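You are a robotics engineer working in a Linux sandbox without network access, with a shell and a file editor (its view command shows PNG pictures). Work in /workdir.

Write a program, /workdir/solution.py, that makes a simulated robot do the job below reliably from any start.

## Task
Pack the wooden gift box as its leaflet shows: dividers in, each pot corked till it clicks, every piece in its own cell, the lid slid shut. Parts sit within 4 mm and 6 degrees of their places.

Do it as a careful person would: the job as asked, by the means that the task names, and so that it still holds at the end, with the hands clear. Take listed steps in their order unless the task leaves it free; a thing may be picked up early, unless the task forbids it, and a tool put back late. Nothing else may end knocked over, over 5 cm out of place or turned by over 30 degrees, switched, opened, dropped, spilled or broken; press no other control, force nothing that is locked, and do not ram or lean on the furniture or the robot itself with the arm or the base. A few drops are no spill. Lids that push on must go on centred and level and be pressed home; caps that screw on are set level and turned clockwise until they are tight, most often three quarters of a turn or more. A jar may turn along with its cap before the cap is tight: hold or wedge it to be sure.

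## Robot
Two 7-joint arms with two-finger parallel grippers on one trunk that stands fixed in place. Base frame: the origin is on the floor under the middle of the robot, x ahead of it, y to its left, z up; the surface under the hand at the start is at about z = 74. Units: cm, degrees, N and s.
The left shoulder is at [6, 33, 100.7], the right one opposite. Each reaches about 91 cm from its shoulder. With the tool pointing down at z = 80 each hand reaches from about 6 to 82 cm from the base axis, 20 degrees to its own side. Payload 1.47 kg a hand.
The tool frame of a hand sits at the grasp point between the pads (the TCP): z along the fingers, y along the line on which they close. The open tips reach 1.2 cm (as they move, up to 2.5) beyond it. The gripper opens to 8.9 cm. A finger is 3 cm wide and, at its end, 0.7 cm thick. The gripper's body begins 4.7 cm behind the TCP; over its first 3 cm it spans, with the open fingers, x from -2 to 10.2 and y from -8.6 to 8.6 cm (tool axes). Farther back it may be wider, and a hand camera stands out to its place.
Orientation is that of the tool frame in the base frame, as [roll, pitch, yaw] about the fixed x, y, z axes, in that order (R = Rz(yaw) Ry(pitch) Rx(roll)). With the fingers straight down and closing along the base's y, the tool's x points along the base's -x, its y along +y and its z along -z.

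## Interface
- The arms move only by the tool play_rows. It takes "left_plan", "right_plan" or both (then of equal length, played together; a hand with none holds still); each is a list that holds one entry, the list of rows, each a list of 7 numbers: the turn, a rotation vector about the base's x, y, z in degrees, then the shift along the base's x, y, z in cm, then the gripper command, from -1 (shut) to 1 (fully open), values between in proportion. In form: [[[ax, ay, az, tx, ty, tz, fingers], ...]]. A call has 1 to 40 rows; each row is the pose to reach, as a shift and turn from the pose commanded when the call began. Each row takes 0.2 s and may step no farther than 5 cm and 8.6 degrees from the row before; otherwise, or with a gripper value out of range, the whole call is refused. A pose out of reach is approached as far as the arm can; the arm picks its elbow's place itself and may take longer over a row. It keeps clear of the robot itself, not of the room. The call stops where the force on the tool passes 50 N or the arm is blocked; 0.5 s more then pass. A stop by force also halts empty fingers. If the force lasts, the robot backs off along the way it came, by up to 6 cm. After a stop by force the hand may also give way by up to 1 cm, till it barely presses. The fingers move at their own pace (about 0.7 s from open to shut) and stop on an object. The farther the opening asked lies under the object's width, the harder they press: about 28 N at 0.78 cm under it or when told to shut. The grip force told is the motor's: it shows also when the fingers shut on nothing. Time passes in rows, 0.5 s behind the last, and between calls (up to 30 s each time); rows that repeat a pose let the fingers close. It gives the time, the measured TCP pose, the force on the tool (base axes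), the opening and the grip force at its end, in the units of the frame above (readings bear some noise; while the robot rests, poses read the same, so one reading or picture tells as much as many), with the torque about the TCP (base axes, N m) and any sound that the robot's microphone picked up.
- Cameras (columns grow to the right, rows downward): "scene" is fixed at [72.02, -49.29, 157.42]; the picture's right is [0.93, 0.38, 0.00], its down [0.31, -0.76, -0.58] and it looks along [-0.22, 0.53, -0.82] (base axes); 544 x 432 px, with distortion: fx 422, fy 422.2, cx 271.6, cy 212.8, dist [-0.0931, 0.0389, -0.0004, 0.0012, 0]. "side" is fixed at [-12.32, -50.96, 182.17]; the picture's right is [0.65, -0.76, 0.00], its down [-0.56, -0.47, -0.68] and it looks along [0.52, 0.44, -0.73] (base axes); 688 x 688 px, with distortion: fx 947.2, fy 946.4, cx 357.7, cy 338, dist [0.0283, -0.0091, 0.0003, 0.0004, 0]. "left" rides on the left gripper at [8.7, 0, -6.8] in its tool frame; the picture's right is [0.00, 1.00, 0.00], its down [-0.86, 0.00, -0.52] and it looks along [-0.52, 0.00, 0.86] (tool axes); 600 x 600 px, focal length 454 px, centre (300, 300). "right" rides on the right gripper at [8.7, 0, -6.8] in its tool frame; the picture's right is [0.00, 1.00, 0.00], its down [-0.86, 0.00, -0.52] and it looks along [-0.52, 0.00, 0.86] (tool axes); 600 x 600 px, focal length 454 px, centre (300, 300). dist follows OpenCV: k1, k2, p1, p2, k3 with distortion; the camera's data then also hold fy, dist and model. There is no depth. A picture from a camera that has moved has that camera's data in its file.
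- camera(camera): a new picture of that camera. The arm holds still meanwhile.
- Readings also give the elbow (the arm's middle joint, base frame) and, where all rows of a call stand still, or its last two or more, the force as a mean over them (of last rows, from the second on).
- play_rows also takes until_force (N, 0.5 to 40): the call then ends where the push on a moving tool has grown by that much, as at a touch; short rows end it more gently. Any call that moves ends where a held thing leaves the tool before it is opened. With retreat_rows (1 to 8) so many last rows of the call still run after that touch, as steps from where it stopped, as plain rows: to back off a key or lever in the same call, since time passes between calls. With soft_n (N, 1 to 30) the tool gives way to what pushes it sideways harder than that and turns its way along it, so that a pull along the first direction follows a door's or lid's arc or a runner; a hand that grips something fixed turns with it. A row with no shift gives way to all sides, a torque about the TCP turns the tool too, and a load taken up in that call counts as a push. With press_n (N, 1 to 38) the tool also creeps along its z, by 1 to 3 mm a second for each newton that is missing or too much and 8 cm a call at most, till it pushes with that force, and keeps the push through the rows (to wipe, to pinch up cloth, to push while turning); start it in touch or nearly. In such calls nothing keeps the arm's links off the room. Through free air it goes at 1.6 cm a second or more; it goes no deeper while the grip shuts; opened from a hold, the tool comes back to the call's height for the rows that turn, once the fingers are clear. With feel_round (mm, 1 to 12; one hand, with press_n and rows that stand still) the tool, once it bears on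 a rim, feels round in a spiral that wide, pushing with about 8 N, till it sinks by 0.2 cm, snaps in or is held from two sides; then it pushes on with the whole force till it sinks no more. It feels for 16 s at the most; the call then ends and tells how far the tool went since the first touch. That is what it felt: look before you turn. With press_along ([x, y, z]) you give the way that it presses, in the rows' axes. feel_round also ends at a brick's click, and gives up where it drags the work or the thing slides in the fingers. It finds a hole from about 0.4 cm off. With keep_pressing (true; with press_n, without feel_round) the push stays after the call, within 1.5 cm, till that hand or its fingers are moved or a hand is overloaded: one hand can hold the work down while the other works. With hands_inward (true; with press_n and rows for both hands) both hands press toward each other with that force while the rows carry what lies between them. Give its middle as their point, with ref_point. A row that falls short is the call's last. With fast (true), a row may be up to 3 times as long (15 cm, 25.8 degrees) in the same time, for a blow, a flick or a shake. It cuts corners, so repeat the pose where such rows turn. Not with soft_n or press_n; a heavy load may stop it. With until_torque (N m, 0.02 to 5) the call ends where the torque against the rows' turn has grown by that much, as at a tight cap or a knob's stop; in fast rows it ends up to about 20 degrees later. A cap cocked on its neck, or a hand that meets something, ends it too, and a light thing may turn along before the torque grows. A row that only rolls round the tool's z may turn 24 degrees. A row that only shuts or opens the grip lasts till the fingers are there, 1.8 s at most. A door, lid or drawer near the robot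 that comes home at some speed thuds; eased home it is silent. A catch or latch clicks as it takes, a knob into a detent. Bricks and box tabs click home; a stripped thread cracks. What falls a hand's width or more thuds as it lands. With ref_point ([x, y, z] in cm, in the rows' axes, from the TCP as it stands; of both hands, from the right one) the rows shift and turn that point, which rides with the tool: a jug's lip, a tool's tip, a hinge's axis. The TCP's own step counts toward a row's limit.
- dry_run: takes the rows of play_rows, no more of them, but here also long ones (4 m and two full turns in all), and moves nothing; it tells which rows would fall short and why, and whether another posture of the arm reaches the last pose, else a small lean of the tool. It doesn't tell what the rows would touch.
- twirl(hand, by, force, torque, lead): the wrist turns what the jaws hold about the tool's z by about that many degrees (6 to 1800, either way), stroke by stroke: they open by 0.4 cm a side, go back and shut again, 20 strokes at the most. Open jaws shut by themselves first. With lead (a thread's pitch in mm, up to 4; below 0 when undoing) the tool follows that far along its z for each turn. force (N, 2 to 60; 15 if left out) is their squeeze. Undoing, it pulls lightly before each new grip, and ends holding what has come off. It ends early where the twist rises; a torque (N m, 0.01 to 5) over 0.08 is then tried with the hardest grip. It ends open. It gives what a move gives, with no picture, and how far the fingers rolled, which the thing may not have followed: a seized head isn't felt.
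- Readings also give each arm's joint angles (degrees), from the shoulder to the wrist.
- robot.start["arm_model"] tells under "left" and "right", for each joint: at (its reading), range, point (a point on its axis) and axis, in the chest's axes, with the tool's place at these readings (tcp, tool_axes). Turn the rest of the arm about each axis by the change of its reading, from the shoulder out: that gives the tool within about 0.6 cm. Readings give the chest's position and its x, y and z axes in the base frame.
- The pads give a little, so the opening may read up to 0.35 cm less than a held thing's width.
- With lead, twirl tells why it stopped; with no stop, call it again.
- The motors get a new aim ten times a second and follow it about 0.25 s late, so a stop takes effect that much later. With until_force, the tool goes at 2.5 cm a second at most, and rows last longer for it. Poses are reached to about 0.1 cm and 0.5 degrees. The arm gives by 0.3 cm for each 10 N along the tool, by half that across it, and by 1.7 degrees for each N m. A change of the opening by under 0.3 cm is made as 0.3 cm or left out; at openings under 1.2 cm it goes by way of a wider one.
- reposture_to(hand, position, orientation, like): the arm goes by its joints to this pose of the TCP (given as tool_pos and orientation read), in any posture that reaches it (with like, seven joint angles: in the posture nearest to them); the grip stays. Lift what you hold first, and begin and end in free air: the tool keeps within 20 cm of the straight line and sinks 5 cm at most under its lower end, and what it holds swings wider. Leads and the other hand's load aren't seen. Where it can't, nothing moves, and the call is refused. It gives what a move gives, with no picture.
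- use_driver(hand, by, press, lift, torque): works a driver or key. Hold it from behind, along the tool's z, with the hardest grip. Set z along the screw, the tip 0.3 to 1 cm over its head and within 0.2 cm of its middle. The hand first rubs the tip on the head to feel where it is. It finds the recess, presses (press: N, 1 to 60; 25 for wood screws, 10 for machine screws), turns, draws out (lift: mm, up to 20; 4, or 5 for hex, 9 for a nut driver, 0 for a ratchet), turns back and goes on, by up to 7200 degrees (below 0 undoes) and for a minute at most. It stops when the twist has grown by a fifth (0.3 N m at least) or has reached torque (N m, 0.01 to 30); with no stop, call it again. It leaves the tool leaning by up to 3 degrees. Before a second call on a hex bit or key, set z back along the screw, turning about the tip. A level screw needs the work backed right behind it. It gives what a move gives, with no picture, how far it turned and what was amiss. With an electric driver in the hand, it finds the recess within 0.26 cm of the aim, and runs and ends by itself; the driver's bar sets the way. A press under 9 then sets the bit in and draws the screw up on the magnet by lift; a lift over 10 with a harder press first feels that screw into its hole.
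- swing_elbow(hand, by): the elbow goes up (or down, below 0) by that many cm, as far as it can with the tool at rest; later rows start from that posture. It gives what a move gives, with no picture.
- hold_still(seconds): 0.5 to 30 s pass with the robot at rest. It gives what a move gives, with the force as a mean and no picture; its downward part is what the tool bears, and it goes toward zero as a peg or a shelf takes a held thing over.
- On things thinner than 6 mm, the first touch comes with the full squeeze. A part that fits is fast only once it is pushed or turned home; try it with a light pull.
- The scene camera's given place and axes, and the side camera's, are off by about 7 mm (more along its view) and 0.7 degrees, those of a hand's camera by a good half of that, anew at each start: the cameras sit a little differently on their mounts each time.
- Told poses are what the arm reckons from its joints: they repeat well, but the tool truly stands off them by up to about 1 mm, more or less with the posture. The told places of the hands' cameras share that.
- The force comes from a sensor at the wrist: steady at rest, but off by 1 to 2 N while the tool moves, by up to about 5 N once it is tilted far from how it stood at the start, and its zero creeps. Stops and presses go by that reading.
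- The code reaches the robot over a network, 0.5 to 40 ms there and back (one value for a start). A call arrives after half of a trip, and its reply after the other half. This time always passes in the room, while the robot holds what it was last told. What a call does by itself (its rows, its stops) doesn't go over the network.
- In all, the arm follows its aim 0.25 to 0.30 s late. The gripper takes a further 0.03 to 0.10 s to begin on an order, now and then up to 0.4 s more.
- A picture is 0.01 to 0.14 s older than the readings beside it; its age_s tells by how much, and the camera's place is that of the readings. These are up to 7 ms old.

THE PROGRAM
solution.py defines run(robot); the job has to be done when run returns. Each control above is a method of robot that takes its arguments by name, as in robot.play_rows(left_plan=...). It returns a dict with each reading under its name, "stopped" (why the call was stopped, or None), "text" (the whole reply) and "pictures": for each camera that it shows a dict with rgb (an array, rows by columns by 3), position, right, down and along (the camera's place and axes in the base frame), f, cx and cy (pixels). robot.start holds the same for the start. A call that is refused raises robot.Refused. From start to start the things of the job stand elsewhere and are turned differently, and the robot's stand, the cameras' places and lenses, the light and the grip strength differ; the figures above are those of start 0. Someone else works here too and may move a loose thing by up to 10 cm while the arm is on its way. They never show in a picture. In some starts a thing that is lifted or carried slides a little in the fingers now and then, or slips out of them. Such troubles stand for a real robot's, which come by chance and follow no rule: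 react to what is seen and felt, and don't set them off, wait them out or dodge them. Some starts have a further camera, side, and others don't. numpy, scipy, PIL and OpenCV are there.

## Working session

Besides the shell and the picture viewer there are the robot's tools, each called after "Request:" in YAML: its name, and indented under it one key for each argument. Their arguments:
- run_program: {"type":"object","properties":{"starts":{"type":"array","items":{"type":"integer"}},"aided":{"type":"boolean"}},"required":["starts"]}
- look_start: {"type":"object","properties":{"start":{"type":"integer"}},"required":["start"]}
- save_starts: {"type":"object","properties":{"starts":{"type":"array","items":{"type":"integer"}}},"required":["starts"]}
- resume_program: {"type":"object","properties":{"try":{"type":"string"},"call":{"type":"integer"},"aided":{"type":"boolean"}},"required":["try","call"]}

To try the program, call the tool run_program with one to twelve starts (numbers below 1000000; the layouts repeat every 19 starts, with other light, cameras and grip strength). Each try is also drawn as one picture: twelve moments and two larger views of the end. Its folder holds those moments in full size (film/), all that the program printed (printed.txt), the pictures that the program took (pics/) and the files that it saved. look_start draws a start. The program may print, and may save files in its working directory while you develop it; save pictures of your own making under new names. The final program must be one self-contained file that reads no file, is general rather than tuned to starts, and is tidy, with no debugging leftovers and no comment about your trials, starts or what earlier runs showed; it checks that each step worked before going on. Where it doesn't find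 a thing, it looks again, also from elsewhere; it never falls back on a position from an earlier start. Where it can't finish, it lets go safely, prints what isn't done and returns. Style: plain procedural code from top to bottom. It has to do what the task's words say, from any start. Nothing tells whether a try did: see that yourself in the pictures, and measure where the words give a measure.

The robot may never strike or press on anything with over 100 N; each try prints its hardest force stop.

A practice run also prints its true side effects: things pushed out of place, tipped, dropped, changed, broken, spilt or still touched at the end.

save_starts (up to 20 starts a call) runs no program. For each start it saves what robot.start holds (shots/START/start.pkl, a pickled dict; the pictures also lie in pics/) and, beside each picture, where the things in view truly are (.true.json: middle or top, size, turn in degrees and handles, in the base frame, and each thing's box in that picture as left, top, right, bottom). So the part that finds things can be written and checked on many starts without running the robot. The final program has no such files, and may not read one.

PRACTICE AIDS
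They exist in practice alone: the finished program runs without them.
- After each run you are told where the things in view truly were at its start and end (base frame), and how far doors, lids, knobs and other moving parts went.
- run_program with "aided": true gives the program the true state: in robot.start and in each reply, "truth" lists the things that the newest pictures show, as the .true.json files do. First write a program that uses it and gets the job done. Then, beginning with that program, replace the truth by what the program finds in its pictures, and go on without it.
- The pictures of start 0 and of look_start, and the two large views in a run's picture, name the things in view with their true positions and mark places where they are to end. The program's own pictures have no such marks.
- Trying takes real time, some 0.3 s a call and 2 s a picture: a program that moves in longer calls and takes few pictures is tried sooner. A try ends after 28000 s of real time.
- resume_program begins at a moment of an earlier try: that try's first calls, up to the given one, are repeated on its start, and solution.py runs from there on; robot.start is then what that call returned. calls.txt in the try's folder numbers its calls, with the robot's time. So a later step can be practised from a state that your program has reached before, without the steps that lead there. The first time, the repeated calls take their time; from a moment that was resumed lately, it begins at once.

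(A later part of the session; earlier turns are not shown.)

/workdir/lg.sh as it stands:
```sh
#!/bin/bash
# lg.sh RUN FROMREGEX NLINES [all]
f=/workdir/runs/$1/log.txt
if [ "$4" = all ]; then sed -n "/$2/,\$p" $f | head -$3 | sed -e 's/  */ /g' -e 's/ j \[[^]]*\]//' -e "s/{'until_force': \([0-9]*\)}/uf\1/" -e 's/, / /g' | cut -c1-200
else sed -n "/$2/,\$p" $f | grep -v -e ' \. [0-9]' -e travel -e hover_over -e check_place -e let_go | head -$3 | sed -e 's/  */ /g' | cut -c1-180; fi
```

View /workdir/tmp/a.png

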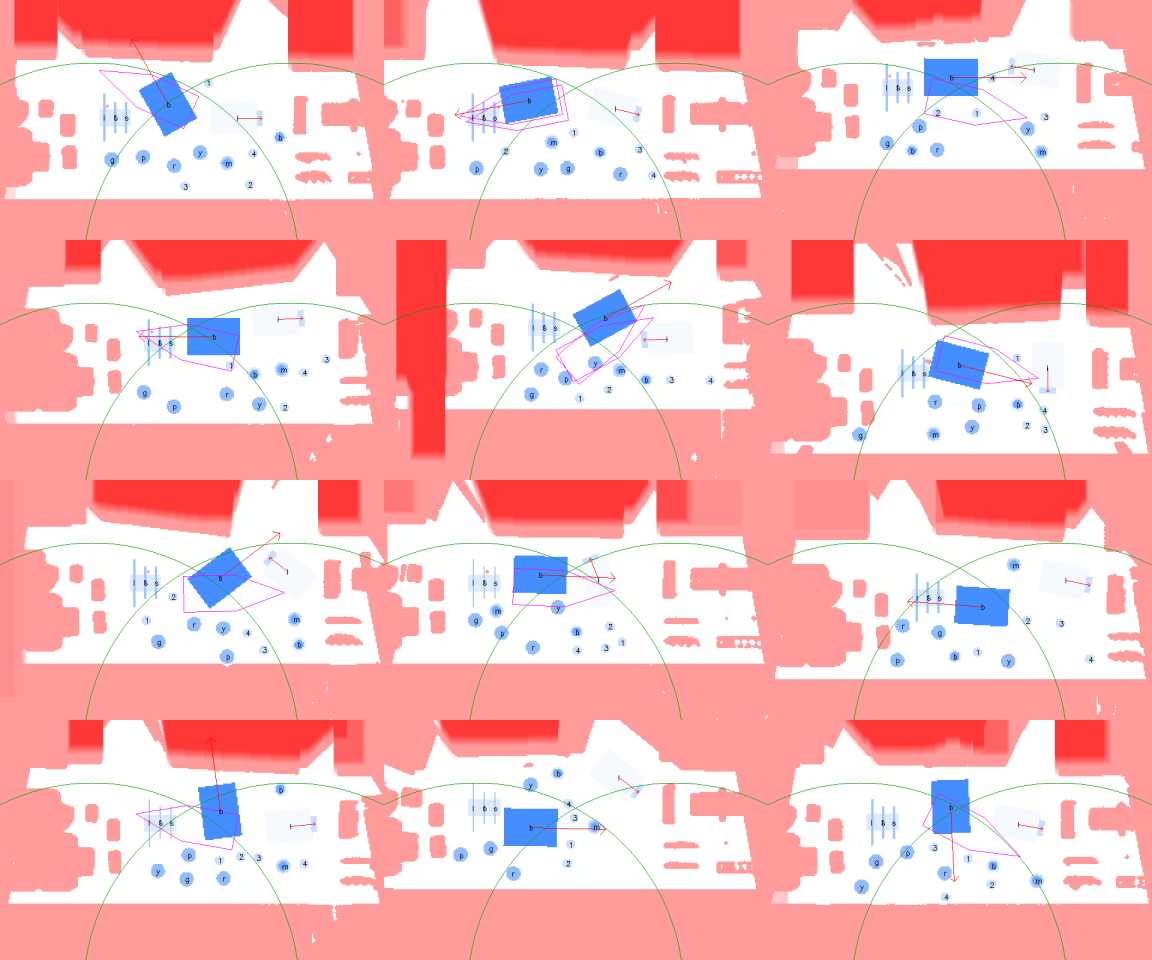

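Request:
run_program:
  starts: [1,2,3,4,5,6,7,8,9,10,11,12]
  aided: true

```text
start 1: the program ran to its end; ended at 1092 s after 701 calls; force stops 0; side effects: none; picture: runs/011_start1/film.png
truly, at the start (base frame, cm): gift box middle [61.1, 7.9, 77.7], turned 29.0 degrees; long divider middle [56.5, 29.1, 76.1], turned 0.0 degrees; short divider middle [56.5, 25.5, 76.1], turned 0.0 degrees; short divider middle [56.5, 21.9, 76.1], turned 0.0 degrees; red pot middle [40.6, 5.8, 76.2], turned -132.0 degrees; green pot middle [42.5, 26.6, 76.2], turned 169.0 degrees; purple pot middle [43.5, 16.2, 76.2], turned -122.0 degrees; yellow pot middle [45.0, -2.9, 76.2], turned -174.0 degrees; brass burner middle [50.1, -29.3, 76.8], turned -87.0 degrees; match holder middle [41.5, -11.9, 76.8], turned -5.0 degrees; sliding lid middle [56.5, -15.3, 75.0], turned -90.0 degrees; cork middle [68.3, -5.6, 75.0], turned 169.0 degrees; cork middle [33.7, 2.3, 75.0], turned 146.0 degrees; cork middle [44.7, -20.5, 75.0], turned 86.0 degrees; cork middle [34.3, -19.3, 75.0], turned -36.0 degrees; sandal packet middle [43.5, 40.5, 75.1], turned -87.0 degrees
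truly, at the end (base frame, cm): gift box middle [60.0, 8.2, 77.7], turned 65.0 degrees; long divider middle [60.0, 8.2, 76.3], turned 65.0 degrees; short divider middle [58.9, 5.8, 76.3], turned -25.0 degrees; short divider middle [61.1, 10.6, 76.3], turned -25.0 degrees; red pot middle [55.5, 4.6, 76.8], turned -66.0 degrees; green pot middle [59.7, 14.0, 76.8], turned -136.0 degrees; purple pot middle [64.6, 11.7, 76.8], turned -55.0 degrees; yellow pot middle [60.3, 2.3, 76.8], turned -79.0 degrees; brass burner middle [62.5, 6.9, 77.4], turned -42.0 degrees; match holder middle [57.7, 9.2, 77.4], turned 99.0 degrees; sliding lid middle [60.3, 8.7, 81.6], turned 65.0 degrees; cork middle [64.6, 11.7, 79.4], turned -5.0 degrees; cork middle [55.5, 4.6, 79.4], turned 122.0 degrees; cork middle [60.3, 2.3, 79.4], turned -168.0 degrees; cork middle [59.7, 14.0, 79.4], turned -52.0 degrees; mould half middle [37.3, -40.0, 76.3], turned -90.0 degrees
truly, parts that move: mailer right front ear turns from 90 (shut) to 0 (open) degrees: -0 at the start, -0 to -0 on the way, -0 at the end
Looking again: the lid is not shut.
Looking again: the box was not found.
Looking again: the box was not found.
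Looking again: the box was not found.
Looking again: the box was not found.
Not done: lid.
VERDICT ok worst 0.39

start 2: the program ran to its end; ended at 923 s after 590 calls; force stops 2, the hardest at 50 N; side effects: gift cork3 on the floor; picture: runs/011_start2/film.png
truly, at the start (base frame, cm): gift box middle [62.4, 15.6, 77.7], turned 101.0 degrees; long divider middle [56.5, 34.1, 76.1], turned 0.0 degrees; short divider middle [56.5, 30.5, 76.1], turned 0.0 degrees; short divider middle [56.5, 26.9, 76.1], turned 0.0 degrees; red pot middle [37.6, -14.9, 76.2], turned -11.0 degrees; green pot middle [39.7, 2.6, 76.2], turned 88.0 degrees; purple pot middle [39.6, 32.9, 76.2], turned -41.0 degrees; yellow pot middle [39.3, 11.5, 76.2], turned 13.0 degrees; brass burner middle [45.0, -8.2, 76.8], turned -61.0 degrees; match holder middle [48.4, 7.9, 76.8], turned -59.0 degrees; sliding lid middle [59.5, -13.4, 75.0], turned -104.0 degrees; cork middle [45.9, -21.2, 75.0], turned -179.0 degrees; cork middle [45.2, 23.4, 75.0], turned 119.0 degrees; cork middle [51.5, 0.5, 75.0], turned -107.0 degrees; cork middle [37.4, -25.7, 75.0], turned 30.0 degrees; sandal packet middle [43.5, 45.5, 75.1], turned -87.0 degrees
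truly, at the end (base frame, cm): gift box middle [61.7, 13.3, 77.7], turned 98.0 degrees; long divider middle [61.7, 13.3, 76.3], turned 98.0 degrees; short divider middle [62.1, 10.6, 76.3], turned 8.0 degrees; short divider middle [61.3, 15.9, 76.3], turned 8.0 degrees; red pot middle [59.9, 7.8, 76.8], turned -50.0 degrees; green pot middle [58.5, 18.0, 76.8], turned 38.0 degrees; purple pot middle [40.8, 31.5, 76.2], turned -47.0 degrees; yellow pot middle [65.2, 8.5, 76.8], turned -70.0 degrees; brass burner middle [64.2, 13.6, 77.4], turned -113.0 degrees; match holder middle [59.1, 12.8, 77.4], turned -141.0 degrees; sliding lid middle [59.5, -13.4, 75.0], turned -104.0 degrees; cork middle [59.9, 7.8, 79.4], turned 140.0 degrees; cork middle [65.2, 8.5, 79.4], turned 36.0 degrees; cork middle [58.5, 18.0, 79.4], turned -165.0 degrees; filling plate middle [37.0, -57.0, 74.5], turned -90.0 degrees; sandal packet middle [43.5, 45.5, 75.1], turned -87.0 degrees
Looking again: the first short divider does not sit right in the fingers.
Looking again: the cork 4 slipped out of the fingers.
Looking again: the cork of the purple pot did not click.
Looking again: the cork of the purple pot did not click.
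Looking again: the cork does not sit in the purple pot.
Looking again: the cork does not sit in the purple pot.
Looking again: the cork does not sit in the purple pot.
Looking again: the cork does not sit in the purple pot.
Not done: purple pot, lid.
VERDICT BAD sliding lid [-26.33   5.89  -6.65] tilt 0; purple pot [15.63 20.81 -0.6 ] tilt 0; cork [-0.2   5.16  0.  ] tilt 0 (3) worst 27.79

start 3: the program ran to its end; ended at 749 s after 417 calls; force stops 0; side effects: none; picture: runs/011_start3/film.png
truly, at the start (base frame, cm): gift box middle [70.1, 2.8, 77.7], turned -90.0 degrees; long divider middle [66.5, 24.1, 76.1], turned 0.0 degrees; short divider middle [66.5, 20.5, 76.1], turned 0.0 degrees; short divider middle [66.5, 16.9, 76.1], turned 0.0 degrees; red pot middle [45.9, 7.3, 76.2], turned -47.0 degrees; green pot middle [48.1, 24.2, 76.2], turned -93.0 degrees; purple pot middle [53.6, 13.2, 76.2], turned 1.0 degrees; yellow pot middle [52.9, -22.7, 76.2], turned 176.0 degrees; brass burner middle [45.6, 15.8, 76.8], turned -33.0 degrees; match holder middle [45.2, -27.2, 76.8], turned -111.0 degrees; sliding lid middle [72.7, -25.0, 75.0], turned 82.0 degrees; cork middle [58.1, -5.6, 75.0], turned -116.0 degrees; cork middle [56.7, -28.6, 75.0], turned -167.0 degrees; cork middle [69.8, -10.9, 75.0], turned -4.0 degrees; cork middle [58.2, 7.5, 75.0], turned 145.0 degrees; sandal packet middle [53.5, 35.5, 75.1], turned -87.0 degrees
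truly, at the end (base frame, cm): gift box middle [62.4, 2.9, 77.7], turned -102.0 degrees; long divider middle [62.5, 2.9, 76.3], turned -102.0 degrees; short divider middle [63.0, 5.4, 76.3], turned -12.0 degrees; short divider middle [61.9, 0.3, 76.3], turned -12.0 degrees; red pot middle [65.9, 7.4, 76.8], turned 31.0 degrees; green pot middle [63.9, -2.8, 76.8], turned -13.0 degrees; purple pot middle [58.7, -1.6, 76.8], turned 21.0 degrees; yellow pot middle [61.0, 8.6, 76.8], turned -137.0 degrees; brass burner middle [59.9, 3.4, 77.4], turned 45.0 degrees; match holder middle [65.2, 2.3, 77.4], turned -75.0 degrees; sliding lid middle [62.3, 2.6, 81.6], turned -102.0 degrees; cork middle [63.9, -2.8, 79.4], turned -4.0 degrees; cork middle [61.0, 8.6, 79.4], turned -110.0 degrees; cork middle [58.7, -1.6, 79.4], turned 47.0 degrees; cork middle [65.9, 7.4, 79.4], turned 44.0 degrees; mould half middle [47.3, -45.0, 76.3], turned -90.0 degrees
truly, parts that move: mailer right outer wall turns from 90 (shut) to 0 (open) degrees: -0 at the start, -0 to -0 on the way, -0 at the end
The box is packed and shut.
VERDICT ok worst 0.24

start 4: the program ran to its end; ended at 1185 s after 761 calls; force stops 0; side effects: none; picture: runs/011_start4/film.png
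truly, at the start (base frame, cm): gift box middle [63.5, -7.5, 77.7], turned 90.0 degrees; long divider middle [61.5, 14.1, 76.1], turned 0.0 degrees; short divider middle [61.5, 10.5, 76.1], turned 0.0 degrees; short divider middle [61.5, 6.9, 76.1], turned 0.0 degrees; red pot middle [44.4, -11.8, 76.2], turned -19.0 degrees; green pot middle [45.0, 15.8, 76.2], turned 137.0 degrees; purple pot middle [40.3, 5.8, 76.2], turned -17.0 degrees; yellow pot middle [41.0, -22.7, 76.2], turned 175.0 degrees; brass burner middle [51.0, -21.0, 76.8], turned 97.0 degrees; match holder middle [52.6, -30.2, 76.8], turned -51.0 degrees; sliding lid middle [69.3, -29.0, 75.0], turned -87.0 degrees; cork middle [56.1, -45.0, 75.0], turned -64.0 degrees; cork middle [39.9, -31.1, 75.0], turned 60.0 degrees; cork middle [51.5, -37.6, 75.0], turned -171.0 degrees; cork middle [54.0, -13.1, 75.0], turned -101.0 degrees; sandal packet middle [48.5, 25.5, 75.1], turned -87.0 degrees
truly, at the end (base frame, cm): gift box middle [60.1, -6.3, 77.7], turned 77.0 degrees; long divider middle [60.1, -6.3, 76.3], turned 77.0 degrees; short divider middle [60.7, -3.8, 76.3], turned 167.0 degrees; green pot middle [58.5, -0.8, 76.8], turned 136.0 degrees; purple pot middle [63.7, -1.8, 76.8], turned 1.0 degrees; brass burner middle [62.8, -6.9, 77.4], turned 144.0 degrees; match holder middle [57.6, -5.8, 77.4], turned 6.0 degrees; sliding lid middle [60.3, -5.7, 81.6], turned 77.0 degrees; cork middle [63.7, -1.8, 79.4], turned 13.0 degrees; cork middle [58.5, -0.8, 79.4], turned 31.0 degrees; cork middle [61.6, -12.0, 79.4], turned -111.0 degrees; cork middle [56.4, -10.8, 79.4], turned 14.0 degrees; mould half middle [42.3, -55.0, 76.3], turned -90.0 degrees; mailer front wall middle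 [41.0, 51.0, 74.1], turned to 0.0 degrees (shut 90.0, open 0.0); mailer right front ear middle [41.2, 40.5, 74.1], turned to -0.0 degrees (shut 90.0, open 0.0); mailer left front ear middle [41.2, 61.5, 74.1], turned to -0.0 degrees (shut 90.0, open 0.0)
truly, parts that move: mailer front wall turns from 90 (shut) to 0 (open) degrees: 0 at the start, 0 to 0 on the way, 0 at the end; mailer right front ear turns from 90 (shut) to 0 (open) degrees: -0 at the start, -0 to -0 on the way, -0 at the end; mailer left front ear turns from 90 (shut) to 0 (open) degrees: -0 at the start, -0 to -0 on the way, -0 at the end
Looking again: the cork 4 is not where it was.
Looking again: the lid is not shut.
Looking again: the box was not found.
Looking again: the box was not found.
Looking again: the box was not found.
Looking again: the box was not found.
Not done: lid.
VERDICT BAD sliding lid [ 0.43 -0.06 -0.05] tilt 0 (1) worst 0.44

start 5: the program ran to its end; ended at 815 s after 469 calls; force stops 0; side effects: none; picture: runs/011_start5/film.png
truly, at the start (base frame, cm): gift box middle [69.8, -9.9, 77.7], turned -61.0 degrees; long divider middle [66.5, 14.1, 76.1], turned 0.0 degrees; short divider middle [66.5, 10.5, 76.1], turned 0.0 degrees; short divider middle [66.5, 6.9, 76.1], turned 0.0 degrees; red pot middle [52.6, 11.4, 76.2], turned 140.0 degrees; green pot middle [44.3, 14.8, 76.2], turned 57.0 degrees; purple pot middle [49.7, 3.3, 76.2], turned 52.0 degrees; yellow pot middle [54.7, -6.5, 76.2], turned -60.0 degrees; brass burner middle [49.2, -23.4, 76.8], turned -117.0 degrees; match holder middle [52.3, -14.8, 76.8], turned -44.0 degrees; sliding lid middle [62.8, -30.7, 75.0], turned 92.0 degrees; cork middle [48.9, -44.9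, 75.0], turned 18.0 degrees; cork middle [45.9, -11.0, 75.0], turned 111.0 degrees; cork middle [42.9, -1.3, 75.0], turned 147.0 degrees; cork middle [49.1, -31.7, 75.0], turned -166.0 degrees; sandal packet middle [53.5, 25.5, 75.1], turned -87.0 degrees
truly, at the end (base frame, cm): gift box middle [57.6, -3.4, 77.7], turned -61.0 degrees; long divider middle [57.6, -3.4, 76.3], turned -61.0 degrees; short divider middle [56.3, -1.1, 76.3], turned 29.0 degrees; short divider middle [58.9, -5.7, 76.3], turned 29.0 degrees; red pot middle [57.4, 2.5, 76.8], turned 80.0 degrees; green pot middle [62.5, -6.6, 76.8], turned 84.0 degrees; purple pot middle [57.9, -9.3, 76.8], turned 162.0 degrees; yellow pot middle [52.7, -0.2, 76.8], turned -22.0 degrees; brass burner middle [55.4, -4.7, 77.4], turned -27.0 degrees; match holder middle [60.1, -2.0, 77.4], turned -45.0 degrees; sliding lid middle [57.7, -3.6, 81.6], turned -61.0 degrees; cork middle [57.9, -9.3, 79.4], turned 138.0 degrees; cork middle [62.5, -6.6, 79.4], turned -33.0 degrees; cork middle [57.4, 2.5, 79.4], turned 177.0 degrees; cork middle [52.7, -0.2, 79.4], turned -69.0 degrees; mould half middle [47.3, -55.0, 76.3], turned -90.0 degrees
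truly, parts that move: mailer front wall turns from 90 (shut) to 0 (open) degrees: 0 at the start, 0 to 0 on the way, 0 at the end
Looking again: the box does not stay put.
The box is packed and shut.
VERDICT ok worst 0.22

start 6: the program ran to its end; ended at 705 s after 412 calls; force stops 0; side effects: none; picture: runs/011_start6/film.png
truly, at the start (base frame, cm): gift box middle [54.2, 0.3, 77.7], turned -104.0 degrees; long divider middle [51.5, 19.1, 76.1], turned 0.0 degrees; short divider middle [51.5, 15.5, 76.1], turned 0.0 degrees; short divider middle [51.5, 11.9, 76.1], turned 0.0 degrees; red pot middle [41.9, 8.1, 76.2], turned -92.0 degrees; green pot middle [30.4, 33.5, 76.2], turned -177.0 degrees; purple pot middle [40.5, -6.4, 76.2], turned 170.0 degrees; yellow pot middle [33.4, -4.2, 76.2], turned -65.0 degrees; brass burner middle [41.0, -19.3, 76.8], turned 30.0 degrees; match holder middle [31.1, 8.5, 76.8], turned 27.0 degrees; sliding lid middle [53.1, -29.3, 75.0], turned 180.0 degrees; cork middle [38.9, -28.1, 75.0], turned 88.0 degrees; cork middle [32.5, -28.4, 75.0], turned -61.0 degrees; cork middle [33.8, -22.4, 75.0], turned -129.0 degrees; cork middle [56.3, -19.1, 75.0], turned -39.0 degrees; sandal packet middle [38.5, 30.5, 75.1], turned -87.0 degrees
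truly, at the end (base frame, cm): gift box middle [56.6, -0.8, 77.7], turned -105.0 degrees; long divider middle [56.6, -0.8, 76.3], turned -105.0 degrees; short divider middle [57.3, 1.7, 76.3], turned -15.0 degrees; short divider middle [55.9, -3.4, 76.3], turned -15.0 degrees; red pot middle [60.6, 3.4, 76.8], turned -79.0 degrees; green pot middle [57.6, -6.4, 76.8], turned 177.0 degrees; purple pot middle [52.7, -5.1, 76.8], turned -175.0 degrees; yellow pot middle [55.4, 4.9, 76.8], turned -22.0 degrees; brass burner middle [54.2, -0.1, 77.4], turned 64.0 degrees; match holder middle [59.2, -1.5, 77.4], turned 21.0 degrees; sliding lid middle [56.5, -1.1, 81.6], turned -105.0 degrees; cork middle [52.7, -5.1, 79.4], turned 101.0 degrees; cork middle [55.4, 4.9, 79.4], turned 71.0 degrees; cork middle [57.6, -6.4, 79.4], turned 167.0 degrees; cork middle [60.6, 3.4, 79.4], turned 13.0 degrees; mould half middle [32.3, -50.0, 76.3], turned -90.0 degrees
truly, parts that move: mailer right front ear turns from 90 (shut) to 0 (open) degrees: -0 at the start, -0 to -0 on the way, -0 at the end
The box is packed and shut.
VERDICT ok worst 0.28

start 7: the program ran to its end; ended at 348 s after 235 calls; force stops 0; side effects: none; picture: runs/011_start7/film.png
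truly, at the start (base frame, cm): gift box middle [63.1, -9.3, 77.7], turned -53.0 degrees; long divider middle [61.5, 19.1, 76.1], turned 0.0 degrees; short divider middle [61.5, 15.5, 76.1], turned 0.0 degrees; short divider middle [61.5, 11.9, 76.1], turned 0.0 degrees; red pot middle [47.7, -0.9, 76.2], turned -59.0 degrees; green pot middle [41.9, 11.1, 76.2], turned -77.0 degrees; purple pot middle [36.9, -11.9, 76.2], turned 1.0 degrees; yellow pot middle [46.4, -10.6, 76.2], turned 37.0 degrees; brass burner middle [41.0, -35.8, 76.8], turned 82.0 degrees; match holder middle [49.4, -34.3, 76.8], turned -7.0 degrees; sliding lid middle [65.0, -32.3, 75.0], turned 52.0 degrees; cork middle [49.0, 14.9, 75.0], turned -175.0 degrees; cork middle [56.8, 6.2, 75.0], turned 47.0 degrees; cork middle [44.7, -18.6, 75.0], turned -113.0 degrees; cork middle [39.0, -24.2, 75.0], turned 6.0 degrees; sandal packet middle [48.5, 30.5, 75.1], turned -87.0 degrees
truly, at the end (base frame, cm): gift box middle [58.0, -5.9, 77.7], turned -89.0 degrees; long divider middle [51.4, -5.6, 75.7], turned -90.0 degrees; short divider middle [61.5, 15.5, 76.1], turned 0.0 degrees; short divider middle [61.5, 11.9, 76.1], turned 0.0 degrees; red pot middle [47.7, -0.9, 76.2], turned -59.0 degrees; green pot middle [41.9, 11.1, 76.2], turned -77.0 degrees; purple pot middle [36.9, -11.9, 76.2], turned 1.0 degrees; yellow pot middle [46.4, -10.6, 76.2], turned 37.0 degrees; brass burner middle [41.0, -35.8, 76.8], turned 82.0 degrees; match holder middle [49.4, -34.3, 76.8], turned -7.0 degrees; sliding lid middle [65.0, -32.3, 75.0], turned 52.0 degrees; cork middle [49.0, 14.9, 75.0], turned -175.0 degrees; cork middle [44.7, -18.6, 75.0], turned -113.0 degrees; cork middle [39.0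, -24.2, 75.0], turned 6.0 degrees; mould half middle [42.3, -50.0, 76.3], turned -90.0 degrees; mailer right front ear middle [41.2, 45.5, 74.1], turned to -0.0 degrees (shut 90.0, open 0.0)
truly, parts that move: mailer right front ear turns from 90 (shut) to 0 (open) degrees: -0 at the start, -0 to -0 on the way, -0 at the end
Looking again: the long divider slipped out of the fingers.
Looking again: the long divider is not where it was.
Looking again: the long divider is not where it was.
Looking again: the long divider is not where it was.
Looking again: the long divider is not where it was.
Not done: long divider, first short divider, second short divider, red pot, green pot, burner, match holder, yellow pot, purple pot, lid.
VERDICT BAD long divider [-0.42 -6.59 -0.6 ] tilt 0; short divider [-20.39   3.81  -0.2 ] tilt 0; short divider [-15.09   3.81  -0.2 ] tilt 0 (14) worst 33.13

start 8: the program ran to its end; ended at 629 s after 378 calls; force stops 0; side effects: none; picture: runs/011_start8/film.png
truly, at the start (base frame, cm): gift box middle [64.2, 11.8, 77.7], turned -92.0 degrees; long divider middle [61.5, 34.1, 76.1], turned 0.0 degrees; short divider middle [61.5, 30.5, 76.1], turned 0.0 degrees; short divider middle [61.5, 26.9, 76.1], turned 0.0 degrees; red pot middle [40.0, 14.3, 76.2], turned -64.0 degrees; green pot middle [49.1, 33.4, 76.2], turned 17.0 degrees; purple pot middle [44.8, 24.7, 76.2], turned 127.0 degrees; yellow pot middle [53.2, 5.9, 76.2], turned 115.0 degrees; brass burner middle [45.2, -0.3, 76.8], turned 148.0 degrees; match holder middle [52.2, 26.4, 76.8], turned -20.0 degrees; sliding lid middle [62.3, -7.8, 75.0], turned 22.0 degrees; cork middle [39.0, -0.5, 75.0], turned 100.0 degrees; cork middle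 [41.6, -15.5, 75.0], turned -2.0 degrees; cork middle [47.0, -11.4, 75.0], turned 88.0 degrees; cork middle [39.7, -10.0, 75.0], turned -43.0 degrees; sandal packet middle [48.5, 45.5, 75.1], turned -87.0 degrees
truly, at the end (base frame, cm): gift box middle [60.1, 12.7, 77.7], turned -92.0 degrees; long divider middle [60.1, 12.6, 76.3], turned -92.0 degrees; short divider middle [60.3, 15.3, 76.3], turned -2.0 degrees; short divider middle [60.0, 10.0, 76.3], turned -2.0 degrees; red pot middle [62.9, 17.7, 76.8], turned -34.0 degrees; green pot middle [62.5, 7.4, 76.8], turned 87.0 degrees; purple pot middle [57.2, 7.5, 76.8], turned -144.0 degrees; yellow pot middle [57.5, 17.9, 76.8], turned 121.0 degrees; brass burner middle [57.4, 12.7, 77.4], turned 85.0 degrees; match holder middle [62.9, 12.5, 77.4], turned -12.0 degrees; sliding lid middle [60.0, 12.4, 81.6], turned -92.0 degrees; cork middle [62.9, 17.7, 79.4], turned 108.0 degrees; cork middle [57.2, 7.5, 79.4], turned 126.0 degrees; cork middle [57.5, 17.9, 79.4], turned -155.0 degrees; cork middle [62.5, 7.4, 79.4], turned -13.0 degrees; filling plate middle [42.0, -57.0, 74.5], turned -90.0 degrees
truly, parts that move: mailer right front ear turns from 90 (shut) to 0 (open) degrees: -0 at the start, -0 to -0 on the way, -0 at the end
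The box is packed and shut.
VERDICT ok worst 0.23

start 9: the program ran to its end; ended at 1085 s after 678 calls; force stops 0; side effects: none; picture: runs/011_start9/film.png
truly, at the start (base frame, cm): gift box middle [53.6, -7.5, 77.7], turned 86.0 degrees; long divider middle [56.5, 14.1, 76.1], turned 0.0 degrees; short divider middle [56.5, 10.5, 76.1], turned 0.0 degrees; short divider middle [56.5, 6.9, 76.1], turned 0.0 degrees; red pot middle [47.2, 18.8, 76.2], turned -34.0 degrees; green pot middle [44.9, 6.9, 76.2], turned -136.0 degrees; purple pot middle [35.7, 20.8, 76.2], turned 91.0 degrees; yellow pot middle [35.4, -16.3, 76.2], turned -122.0 degrees; brass burner middle [37.0, 1.6, 76.8], turned -42.0 degrees; match holder middle [67.5, -18.1, 76.8], turned -146.0 degrees; sliding lid middle [62.4, -35.4, 75.0], turned -102.0 degrees; cork middle [38.4, -6.0, 75.0], turned -79.0 degrees; cork middle [48.0, -33.8, 75.0], turned -83.0 degrees; cork middle [48.8, -22.5, 75.0], turned -119.0 degrees; cork middle [36.0, -43.5, 75.0], turned 121.0 degrees; sandal packet middle [43.5, 25.5, 75.1], turned -87.0 degrees
truly, at the end (base frame, cm): gift box middle [53.6, -7.8, 77.7], turned 86.0 degrees; long divider middle [53.7, -7.8, 76.3], turned 86.0 degrees; short divider middle [53.4, -10.4, 76.3], turned -4.0 degrees; short divider middle [53.9, -5.1, 76.3], turned -4.0 degrees; red pot middle [50.6, -12.8, 76.8], turned 54.0 degrees; purple pot middle [56.5, -2.9, 76.8], turned 88.0 degrees; yellow pot middle [55.9, -13.1, 76.8], turned -78.0 degrees; brass burner middle [56.4, -8.0, 77.4], turned -16.0 degrees; match holder middle [51.1, -7.5, 77.4], turned -86.0 degrees; sliding lid middle [53.7, -7.1, 81.6], turned 86.0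 degrees; cork middle [50.6, -12.8, 79.4], turned 39.0 degrees; cork middle [55.9, -13.1, 79.4], turned -9.0 degrees; cork middle [51.3, -2.4, 79.4], turned -51.0 degrees; cork middle [56.5, -2.9, 79.4], turned 68.0 degrees; mould half middle [37.3, -55.0, 76.3], turned -90.0 degrees; mailer front wall middle [36.0, 51.0, 74.1], turned to 0.0 degrees (shut 90.0, open 0.0)
truly, parts that move: mailer front wall turns from 90 (shut) to 0 (open) degrees: 0 at the start, 0 to 0 on the way, 0 at the end
Looking again: the lid is not shut.
Looking again: the box was not found.
Looking again: the box was not found.
Looking again: the box was not found.
Looking again: the box was not found.
Not done: lid.
VERDICT BAD sliding lid [ 0.51 -0.05 -0.05] tilt 0 (1) worst 0.51

start 10: the program ran to its end; ended at 1298 s after 797 calls; force stops 0; side effects: none; picture: runs/011_start10/film.png
truly, at the start (base frame, cm): gift box middle [65.3, -9.5, 77.7], turned 8.0 degrees; long divider middle [61.5, 14.1, 76.1], turned 0.0 degrees; short divider middle [61.5, 10.5, 76.1], turned 0.0 degrees; short divider middle [61.5, 6.9, 76.1], turned 0.0 degrees; red pot middle [42.9, -10.7, 76.2], turned 178.0 degrees; green pot middle [42.7, 1.6, 76.2], turned -157.0 degrees; purple pot middle [50.8, 0.9, 76.2], turned 49.0 degrees; yellow pot middle [45.5, 11.2, 76.2], turned 12.0 degrees; brass burner middle [72.5, -29.5, 76.8], turned -3.0 degrees; match holder middle [47.0, -30.5, 76.8], turned -67.0 degrees; sliding lid middle [60.4, -33.1, 75.0], turned -85.0 degrees; cork middle [49.8, -22.2, 75.0], turned 175.0 degrees; cork middle [50.2, -16.3, 75.0], turned 84.0 degrees; cork middle [47.9, -37.5, 75.0], turned -152.0 degrees; cork middle [49.0, -9.4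, 75.0], turned 155.0 degrees; sandal packet middle [48.5, 25.5, 75.1], turned -87.0 degrees
truly, at the end (base frame, cm): gift box middle [60.1, -5.9, 77.7], turned 79.0 degrees; long divider middle [60.1, -5.9, 76.3], turned 79.0 degrees; short divider middle [59.6, -8.5, 76.3], turned 169.0 degrees; short divider middle [60.6, -3.2, 76.3], turned 169.0 degrees; green pot middle [58.5, -0.2, 76.8], turned -136.0 degrees; purple pot middle [63.6, -1.4, 76.8], turned 49.0 degrees; brass burner middle [62.5, -6.3, 77.4], turned 5.0 degrees; match holder middle [57.6, -5.3, 77.4], turned -7.0 degrees; sliding lid middle [60.3, -5.3, 81.6], turned 79.0 degrees; cork middle [56.6, -10.4, 79.4], turned -156.0 degrees; cork middle [61.6, -11.4, 79.4], turned 105.0 degrees; cork middle [63.6, -1.4, 79.4], turned -84.0 degrees; cork middle [58.5, -0.2, 79.4], turned -3.0 degrees; mould half middle [42.3, -55.0, 76.3], turned -90.0 degrees; mailer front wall middle [41.0, 51.0, 74.1], turned to 0.0 degrees (shut 90.0, open 0.0); mailer right front ear middle [41.2, 40.5, 74.1], turned to -0.0 degrees (shut 90.0, open 0.0)
truly, parts that move: mailer front wall turns from 90 (shut) to 0 (open) degrees: 0 at the start, 0 to 0 on the way, 0 at the end; mailer right front ear turns from 90 (shut) to 0 (open) degrees: -0 at the start, -0 to -0 on the way, -0 at the end
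Looking again: the red pot is not where it was.
Looking again: the lid is not shut.
Looking again: the box was not found.
Looking again: the box was not found.
Looking again: the box was not found.
Looking again: the box was not found.
Not done: lid.
VERDICT BAD sliding lid [ 0.43 -0.08 -0.05] tilt 0 (1) worst 0.44

start 11: the program ran to its end; ended at 916 s after 606 calls; force stops 0; side effects: none; picture: runs/011_start11/film.png
truly, at the start (base frame, cm): gift box middle [60.1, 15.0, 77.7], turned -91.0 degrees; long divider middle [66.5, 34.1, 76.1], turned 0.0 degrees; short divider middle [66.5, 30.5, 76.1], turned 0.0 degrees; short divider middle [66.5, 26.9, 76.1], turned 0.0 degrees; red pot middle [44.7, 20.7, 76.2], turned 61.0 degrees; green pot middle [53.0, 28.4, 76.2], turned -81.0 degrees; purple pot middle [50.9, 38.3, 76.2], turned -80.0 degrees; yellow pot middle [74.3, 15.0, 76.2], turned -24.0 degrees; brass burner middle [78.0, 5.8, 76.8], turned 53.0 degrees; match holder middle [60.3, -6.4, 76.8], turned 162.0 degrees; sliding lid middle [76.7, -14.6, 75.0], turned -128.0 degrees; cork middle [63.2, 0.3, 75.0], turned -20.0 degrees; cork middle [48.0, 2.6, 75.0], turned 26.0 degrees; cork middle [67.9, 2.3, 75.0], turned 1.0 degrees; cork middle [54.3, 1.6, 75.0], turned -93.0 degrees; filling plate middle [47.0, -57.0, 74.5], turned -90.0 degrees
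truly, at the end (base frame, cm): gift box middle [60.1, 14.9, 77.7], turned -91.0 degrees; long divider middle [60.1, 14.9, 76.3], turned -91.0 degrees; short divider middle [60.2, 17.5, 76.3], turned -1.0 degrees; short divider middle [60.1, 12.2, 76.3], turned -1.0 degrees; red pot middle [62.7, 20.0, 76.8], turned 70.0 degrees; green pot middle [62.5, 9.7, 76.8], turned -5.0 degrees; purple pot middle [50.9, 38.3, 76.2], turned -80.0 degrees; yellow pot middle [56.9, 26.7, 76.1], turned -59.0 degrees; brass burner middle [57.6, 14.9, 77.4], turned 151.0 degrees; match holder middle [62.8, 14.8, 77.4], turned -109.0 degrees; sliding lid middle [76.7, -14.6, 75.0], turned -128.0 degrees; cork middle [54.7, 25.4, 76.0], turned -61.0 degrees; cork middle [62.7, 20.0, 79.4], turned 152.0 degrees; cork middle [67.9, 2.3, 75.0], turned 1.0 degrees; cork middle [62.5, 9.7, 79.4], turned -8.0 degrees; filling plate middle [47.0, -57.0, 74.5], turned -90.0 degrees
truly, parts that move: mailer right front ear turns from 90 (shut) to 0 (open) degrees: -0 at the start, -0 to -0 on the way, -0 at the end
Looking again: the yellow pot slipped out of the fingers.
Looking again: the yellow pot was not found.
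Looking again: the yellow pot was not found.
Looking again: the yellow pot was not found.
Looking again: the yellow pot was not found.
Not done: yellow pot, purple pot, lid.
VERDICT BAD sliding lid [29.01 17.11 -6.65] tilt 0; yellow pot [-6.44 -0.76 -0.7 ] tilt 92; cork [0.16 5.16 0.  ] tilt 0 (5) worst 34.33

start 12: the program ran to its end; ended at 1088 s after 712 calls; force stops 0; side effects: none; picture: runs/011_start12/film.png
truly, at the start (base frame, cm): gift box middle [66.9, 2.9, 77.7], turned -177.0 degrees; long divider middle [61.5, 29.1, 76.1], turned 0.0 degrees; short divider middle [61.5, 25.5, 76.1], turned 0.0 degrees; short divider middle [61.5, 21.9, 76.1], turned 0.0 degrees; red pot middle [44.8, 4.8, 76.2], turned -176.0 degrees; green pot middle [48.6, 27.7, 76.2], turned 46.0 degrees; purple pot middle [51.6, 17.4, 76.2], turned -55.0 degrees; yellow pot middle [40.1, 32.5, 76.2], turned 163.0 degrees; brass burner middle [47.3, -11.2, 76.8], turned 116.0 degrees; match holder middle [42.0, -25.7, 76.8], turned 110.0 degrees; sliding lid middle [61.0, -19.7, 75.0], turned -101.0 degrees; cork middle [36.8, 4.7, 75.0], turned -100.0 degrees; cork middle [49.5, -2.8, 75.0], turned -40.0 degrees; cork middle [53.2, 8.4, 75.0], turned -145.0 degrees; cork middle [40.9, -10.5, 75.0], turned -100.0 degrees; sandal packet middle [48.5, 40.5, 75.1], turned -87.0 degrees
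truly, at the end (base frame, cm): gift box middle [62.4, 2.8, 77.7], turned -118.0 degrees; long divider middle [62.4, 2.8, 76.3], turned -118.0 degrees; short divider middle [63.6, 5.1, 76.3], turned -28.0 degrees; short divider middle [61.2, 0.4, 76.3], turned -28.0 degrees; red pot middle [67.2, 6.1, 76.8], turned -112.0 degrees; green pot middle [62.2, -3.0, 76.8], turned 97.0 degrees; purple pot middle [57.5, -0.5, 76.8], turned 6.0 degrees; brass burner middle [60.2, 4.0, 77.4], turned 153.0 degrees; match holder middle [64.8, 1.6, 77.4], turned 142.0 degrees; sliding lid middle [62.2, 2.4, 81.6], turned -118.0 degrees; cork middle [62.4, 8.6, 79.4], turned -127.0 degrees; cork middle [57.5, -0.5, 79.4], turned 90.0 degrees; cork middle [62.2, -3.0, 79.4], turned 54.0 degrees; cork middle [67.2, 6.1, 79.4], turned -96.0 degrees; mould half middle [42.3, -40.0, 76.3], turned -90.0 degrees; mailer right front ear middle [41.2, 55.5, 74.1], turned to -0.0 degrees (shut 90.0, open 0.0)
truly, parts that move: mailer right inner wall turns from 90 (shut) to 0 (open) degrees: 0 at the start, 0 to 0 on the way, 0 at the end; mailer right front ear turns from 90 (shut) to 0 (open) degrees: -0 at the start, -0 to -0 on the way, -0 at the end
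Looking again: the burner slipped out of the fingers.
Looking again: the lid is not shut.
Looking again: the box was not found.
Looking again: the box was not found.
Looking again: the box was not found.
Looking again: the box was not found.
Not done: lid.
VERDICT ok worst 0.25
```

```bash
cd /workdir
for s in 1 4 9 10 12 3 5 6 8; do echo "== $s $(grep 'end sliding' runs/011_start$s/log.txt | cut -c8-60)"; ./lg.sh 011_start$s hold_box_down 40 all | grep -e 'feel' -e "fit \['lid" -e uf9 -e 'uf12.*w 2\.[56]' | tail -5| cut -c1-125; done
```

```text
== 1 end sliding lid [ 0.38 -0.06 -0.05] 0
 643.5 . 370 play l 20 uf9 [68.68 26.34 83.59 y-205.5 t0.7] w 1.6 F [-0.4 0.3 1.4] M [-0.17 0.28 -0.14] 
 643.5 feel left [68.61 26.35 83.61 y-205.4 t0.3] 9 0.20 -> 0.02
 649.9 . 372 play l 24 uf12 [65.53 19.85 83.61 y-205.4 t0.1] w 2.59 F [0.3 0.0 -0.2] M [0.03 0.03 -0.01] 
 654.7 feel left [62.87 14.26 83.61 y-205.4 t0.0] 12 0.30 -> 0.81
 678.1 fit ['lid'] ([60.26 8.70 80.60 y64.7 t0.0] 0.55) moved [0. 0.2 0.41 0. ] err [-0.04 0. 0.2 ] -0.3
== 4 end sliding lid [ 0.43 -0.06 -0.05] 0
 738.6 . 430 play l 20 uf9 [64.65 13.37 83.67 y-193.2 t0.6] w 1.6 F [-0.1 0.8 -0.7] M [-0.07 0.07 -0.01] 
 738.6 feel left [64.64 13.39 83.66 y-192.9 t0.3] 9 0.20 -> -0.01
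 744.9 . 432 play l 24 uf12 [62.98 6.40 83.66 y-193.1 t0.4] w 2.64 F [0.2 0.4 0.1] M [-0.03 0.02 0.03] 
 749.6 feel left [61.66 0.34 83.66 y-192.9 t0.0] 12 0.30 -> 0.75
 772.0 fit ['lid'] ([60.30 -5.65 80.60 y77.1 t0.0] 0.51) moved [0. 0.12 0.43 0. ] err [-0. 0.05 0.2 ] 0.1
== 9 end sliding lid [ 0.51 -0.05 -0.05] 0
 622.5 . 347 play l 20 uf9 [55.20 12.49 83.71 y-184.1 t0.7] w 1.58 F [0.1 0.9 2.7] M [-0.3 0.07 -0.02] 
 622.5 feel left [55.17 12.43 83.69 y-184.3 t0.3] 9 0.20 -> 0.06
 628.9 . 349 play l 24 uf12 [54.69 5.33 83.70 y-184.2 t0.7] w 2.63 F [0.0 0.4 0.0] M [-0.03 -0.02 -0.02] 
 633.7 feel left [54.17 -0.91 83.69 y-184.3 t0.0] 12 0.30 -> 0.76
 654.2 fit ['lid'] ([53.75 -7.07 80.60 y85.8 t0.0] 0.60) moved [0. 0.06 0.45 0. ] err [0.05 0.03 0.2 ] -0.2
== 10 end sliding lid [ 0.43 -0.08 -0.05] 0
 856.6 . 466 play l 20 uf9 [64.01 13.93 83.71 y-191.0 t0.7] w 1.61 F [0.2 0.3 0.5] M [-0.08 0.17 -0.07] 
 856.6 feel left [64.00 13.91 83.68 y-191.3 t0.3] 9 0.20 -> 0.03
 862.9 . 468 play l 24 uf12 [62.63 6.91 83.66 y-191.0 t0.6] w 2.6 F [0.7 -0.3 0.3] M [0.06 0.11 0.0] 
 867.6 feel left [61.39 0.78 83.68 y-191.3 t0.0] 12 0.30 -> 0.79
 886.1 fit ['lid'] ([60.02 -5.24 80.60 y78.7 t0.0] 0.49) moved [ 0. -0.14 0.5 0. ] err [-0.28 0.06 0.2 ] -0.3
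== 12 end sliding lid [ 0.25  0.01 -0.05] 0
 638.0 . 380 play r 20 uf9 [52.54 -15.87 83.62 y-207.8 t0.4] w 1.61 F [-0.1 0.6 1.2] M [0.17 -0.12 0.0] 
 638.0 feel right [52.53 -15.88 83.68 y-207.8 t0.3] 9 0.20 -> -0.01
 644.4 . 382 play r 24 uf12 [55.86 -9.54 83.56 y-207.8 t0.5] w 2.65 F [-0.4 0.0 0.4] M [-0.04 -0.03 0.02] 
 649.2 feel right [58.77 -4.03 83.68 y-207.8 t0.0] 12 0.30 -> 0.47
 670.7 fit ['lid'] ([62.08 2.34 80.60 y-117.5 t0.0] 0.53) moved [ 0. -0.21 -0.21 0. ] err [-0.12 -0.06 0.2 ] 0.5
== 3 end sliding lid [ 0.11 -0.04 -0.05] 0
 710.4 . 397 play r 20 uf9 [58.10 -17.53 83.57 y-11.9 t0.5] w 1.6 F [0.4 -0.1 0.5] M [0.14 -0.06 -0.02] 
 710.4 feel right [58.01 -17.54 83.57 y-11.9 t0.3] 9 0.20 -> -0.03
 716.7 . 399 play r 24 uf12 [59.53 -10.53 83.61 y-11.9 t0.5] w 2.6 F [0.5 -0.4 0.4] M [0.08 0.06 0.0] 
 721.4 feel right [60.77 -4.45 83.57 y-11.9 t0.0] 12 0.30 -> 0.63
 745.5 fit ['lid'] ([62.33 2.50 80.60 y-101.9 t0.0] 0.59) moved [ 0. -0.07 -0.12 0. ] err [ 0.03 -0.1 0.2 ] 0.1
== 5 end sliding lid [ 0.02 -0.01 -0.05] 0
 781.6 . 449 play r 20 uf9 [67.61 -21.64 83.62 y-151.2 t0.5] w 1.6 F [-0.7 -0.1 0.3] M [0.04 -0.08 -0.02] 
 781.6 feel right [67.62 -21.62 83.65 y-151.1 t0.3] 9 0.20 -> 0.02
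 788.0 . 451 play r 24 uf12 [64.21 -15.42 83.67 y-150.9 t0.3] w 2.58 F [-0.5 0.1 0.4] M [-0.02 -0.09 -0.01] 
 792.7 feel right [61.15 -9.90 83.65 y-151.1 t0.0] 12 0.30 -> 0.72
 811.6 fit ['lid'] ([57.77 -3.62 80.60 y-60.9 t0.0] 0.58) moved [ 0. -0.01 -0.05 0. ] err [ 0.07 -0.02 0.2 ] 0.1
== 6 end sliding lid [ 0.12 -0.02 -0.05] 0
 669.3 . 392 play r 20 uf9 [51.03 -21.08 83.70 y-15.4 t0.6] w 1.6 F [0.0 0.1 0.0] M [0.03 0.03 0.04] 
 669.3 feel right [51.02 -21.08 83.67 y-15.3 t0.3] 9 0.20 -> -0.00
 675.6 . 394 play r 24 uf12 [52.95 -14.15 83.68 y-15.4 t0.6] w 2.61 F [-0.3 0.5 0.3] M [-0.1 -0.04 0.0] 
 680.4 feel right [54.55 -8.17 83.67 y-15.3 t0.0] 12 0.30 -> 0.59
 701.0 fit ['lid'] ([56.60 -1.23 80.60 y-105.5 t0.0] 0.54) moved [ 0. -0.04 -0.11 0. ] err [ 0.1 -0.13 0.2 ] -0.5
== 8 end sliding lid [ 0.1  -0.09 -0.05] 0
 595.1 . 358 play r 20 uf9 [59.27 -8.26 83.61 y-2.1 t0.4] w 1.6 F [0.2 0.2 1.2] M [0.19 -0.06 0.0] 
 595.1 feel right [59.22 -8.26 83.61 y-2.2 t0.3] 9 0.20 -> -0.01
 601.3 . 360 play r 24 uf12 [59.49 -1.18 83.58 y-2.1 t0.4] w 2.6 F [0.6 0.0 0.4] M [0.01 0.07 -0.03] 
 606.1 feel right [59.72 5.11 83.61 y-2.2 t0.0] 12 0.30 -> 0.62
 625.9 fit ['lid'] ([60.06 12.23 80.60 y-92.4 t0.0] 0.50) moved [ 0. -0.05 -0.11 0. ] err [ 0.06 -0.17 0.2 ] -0.4
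```

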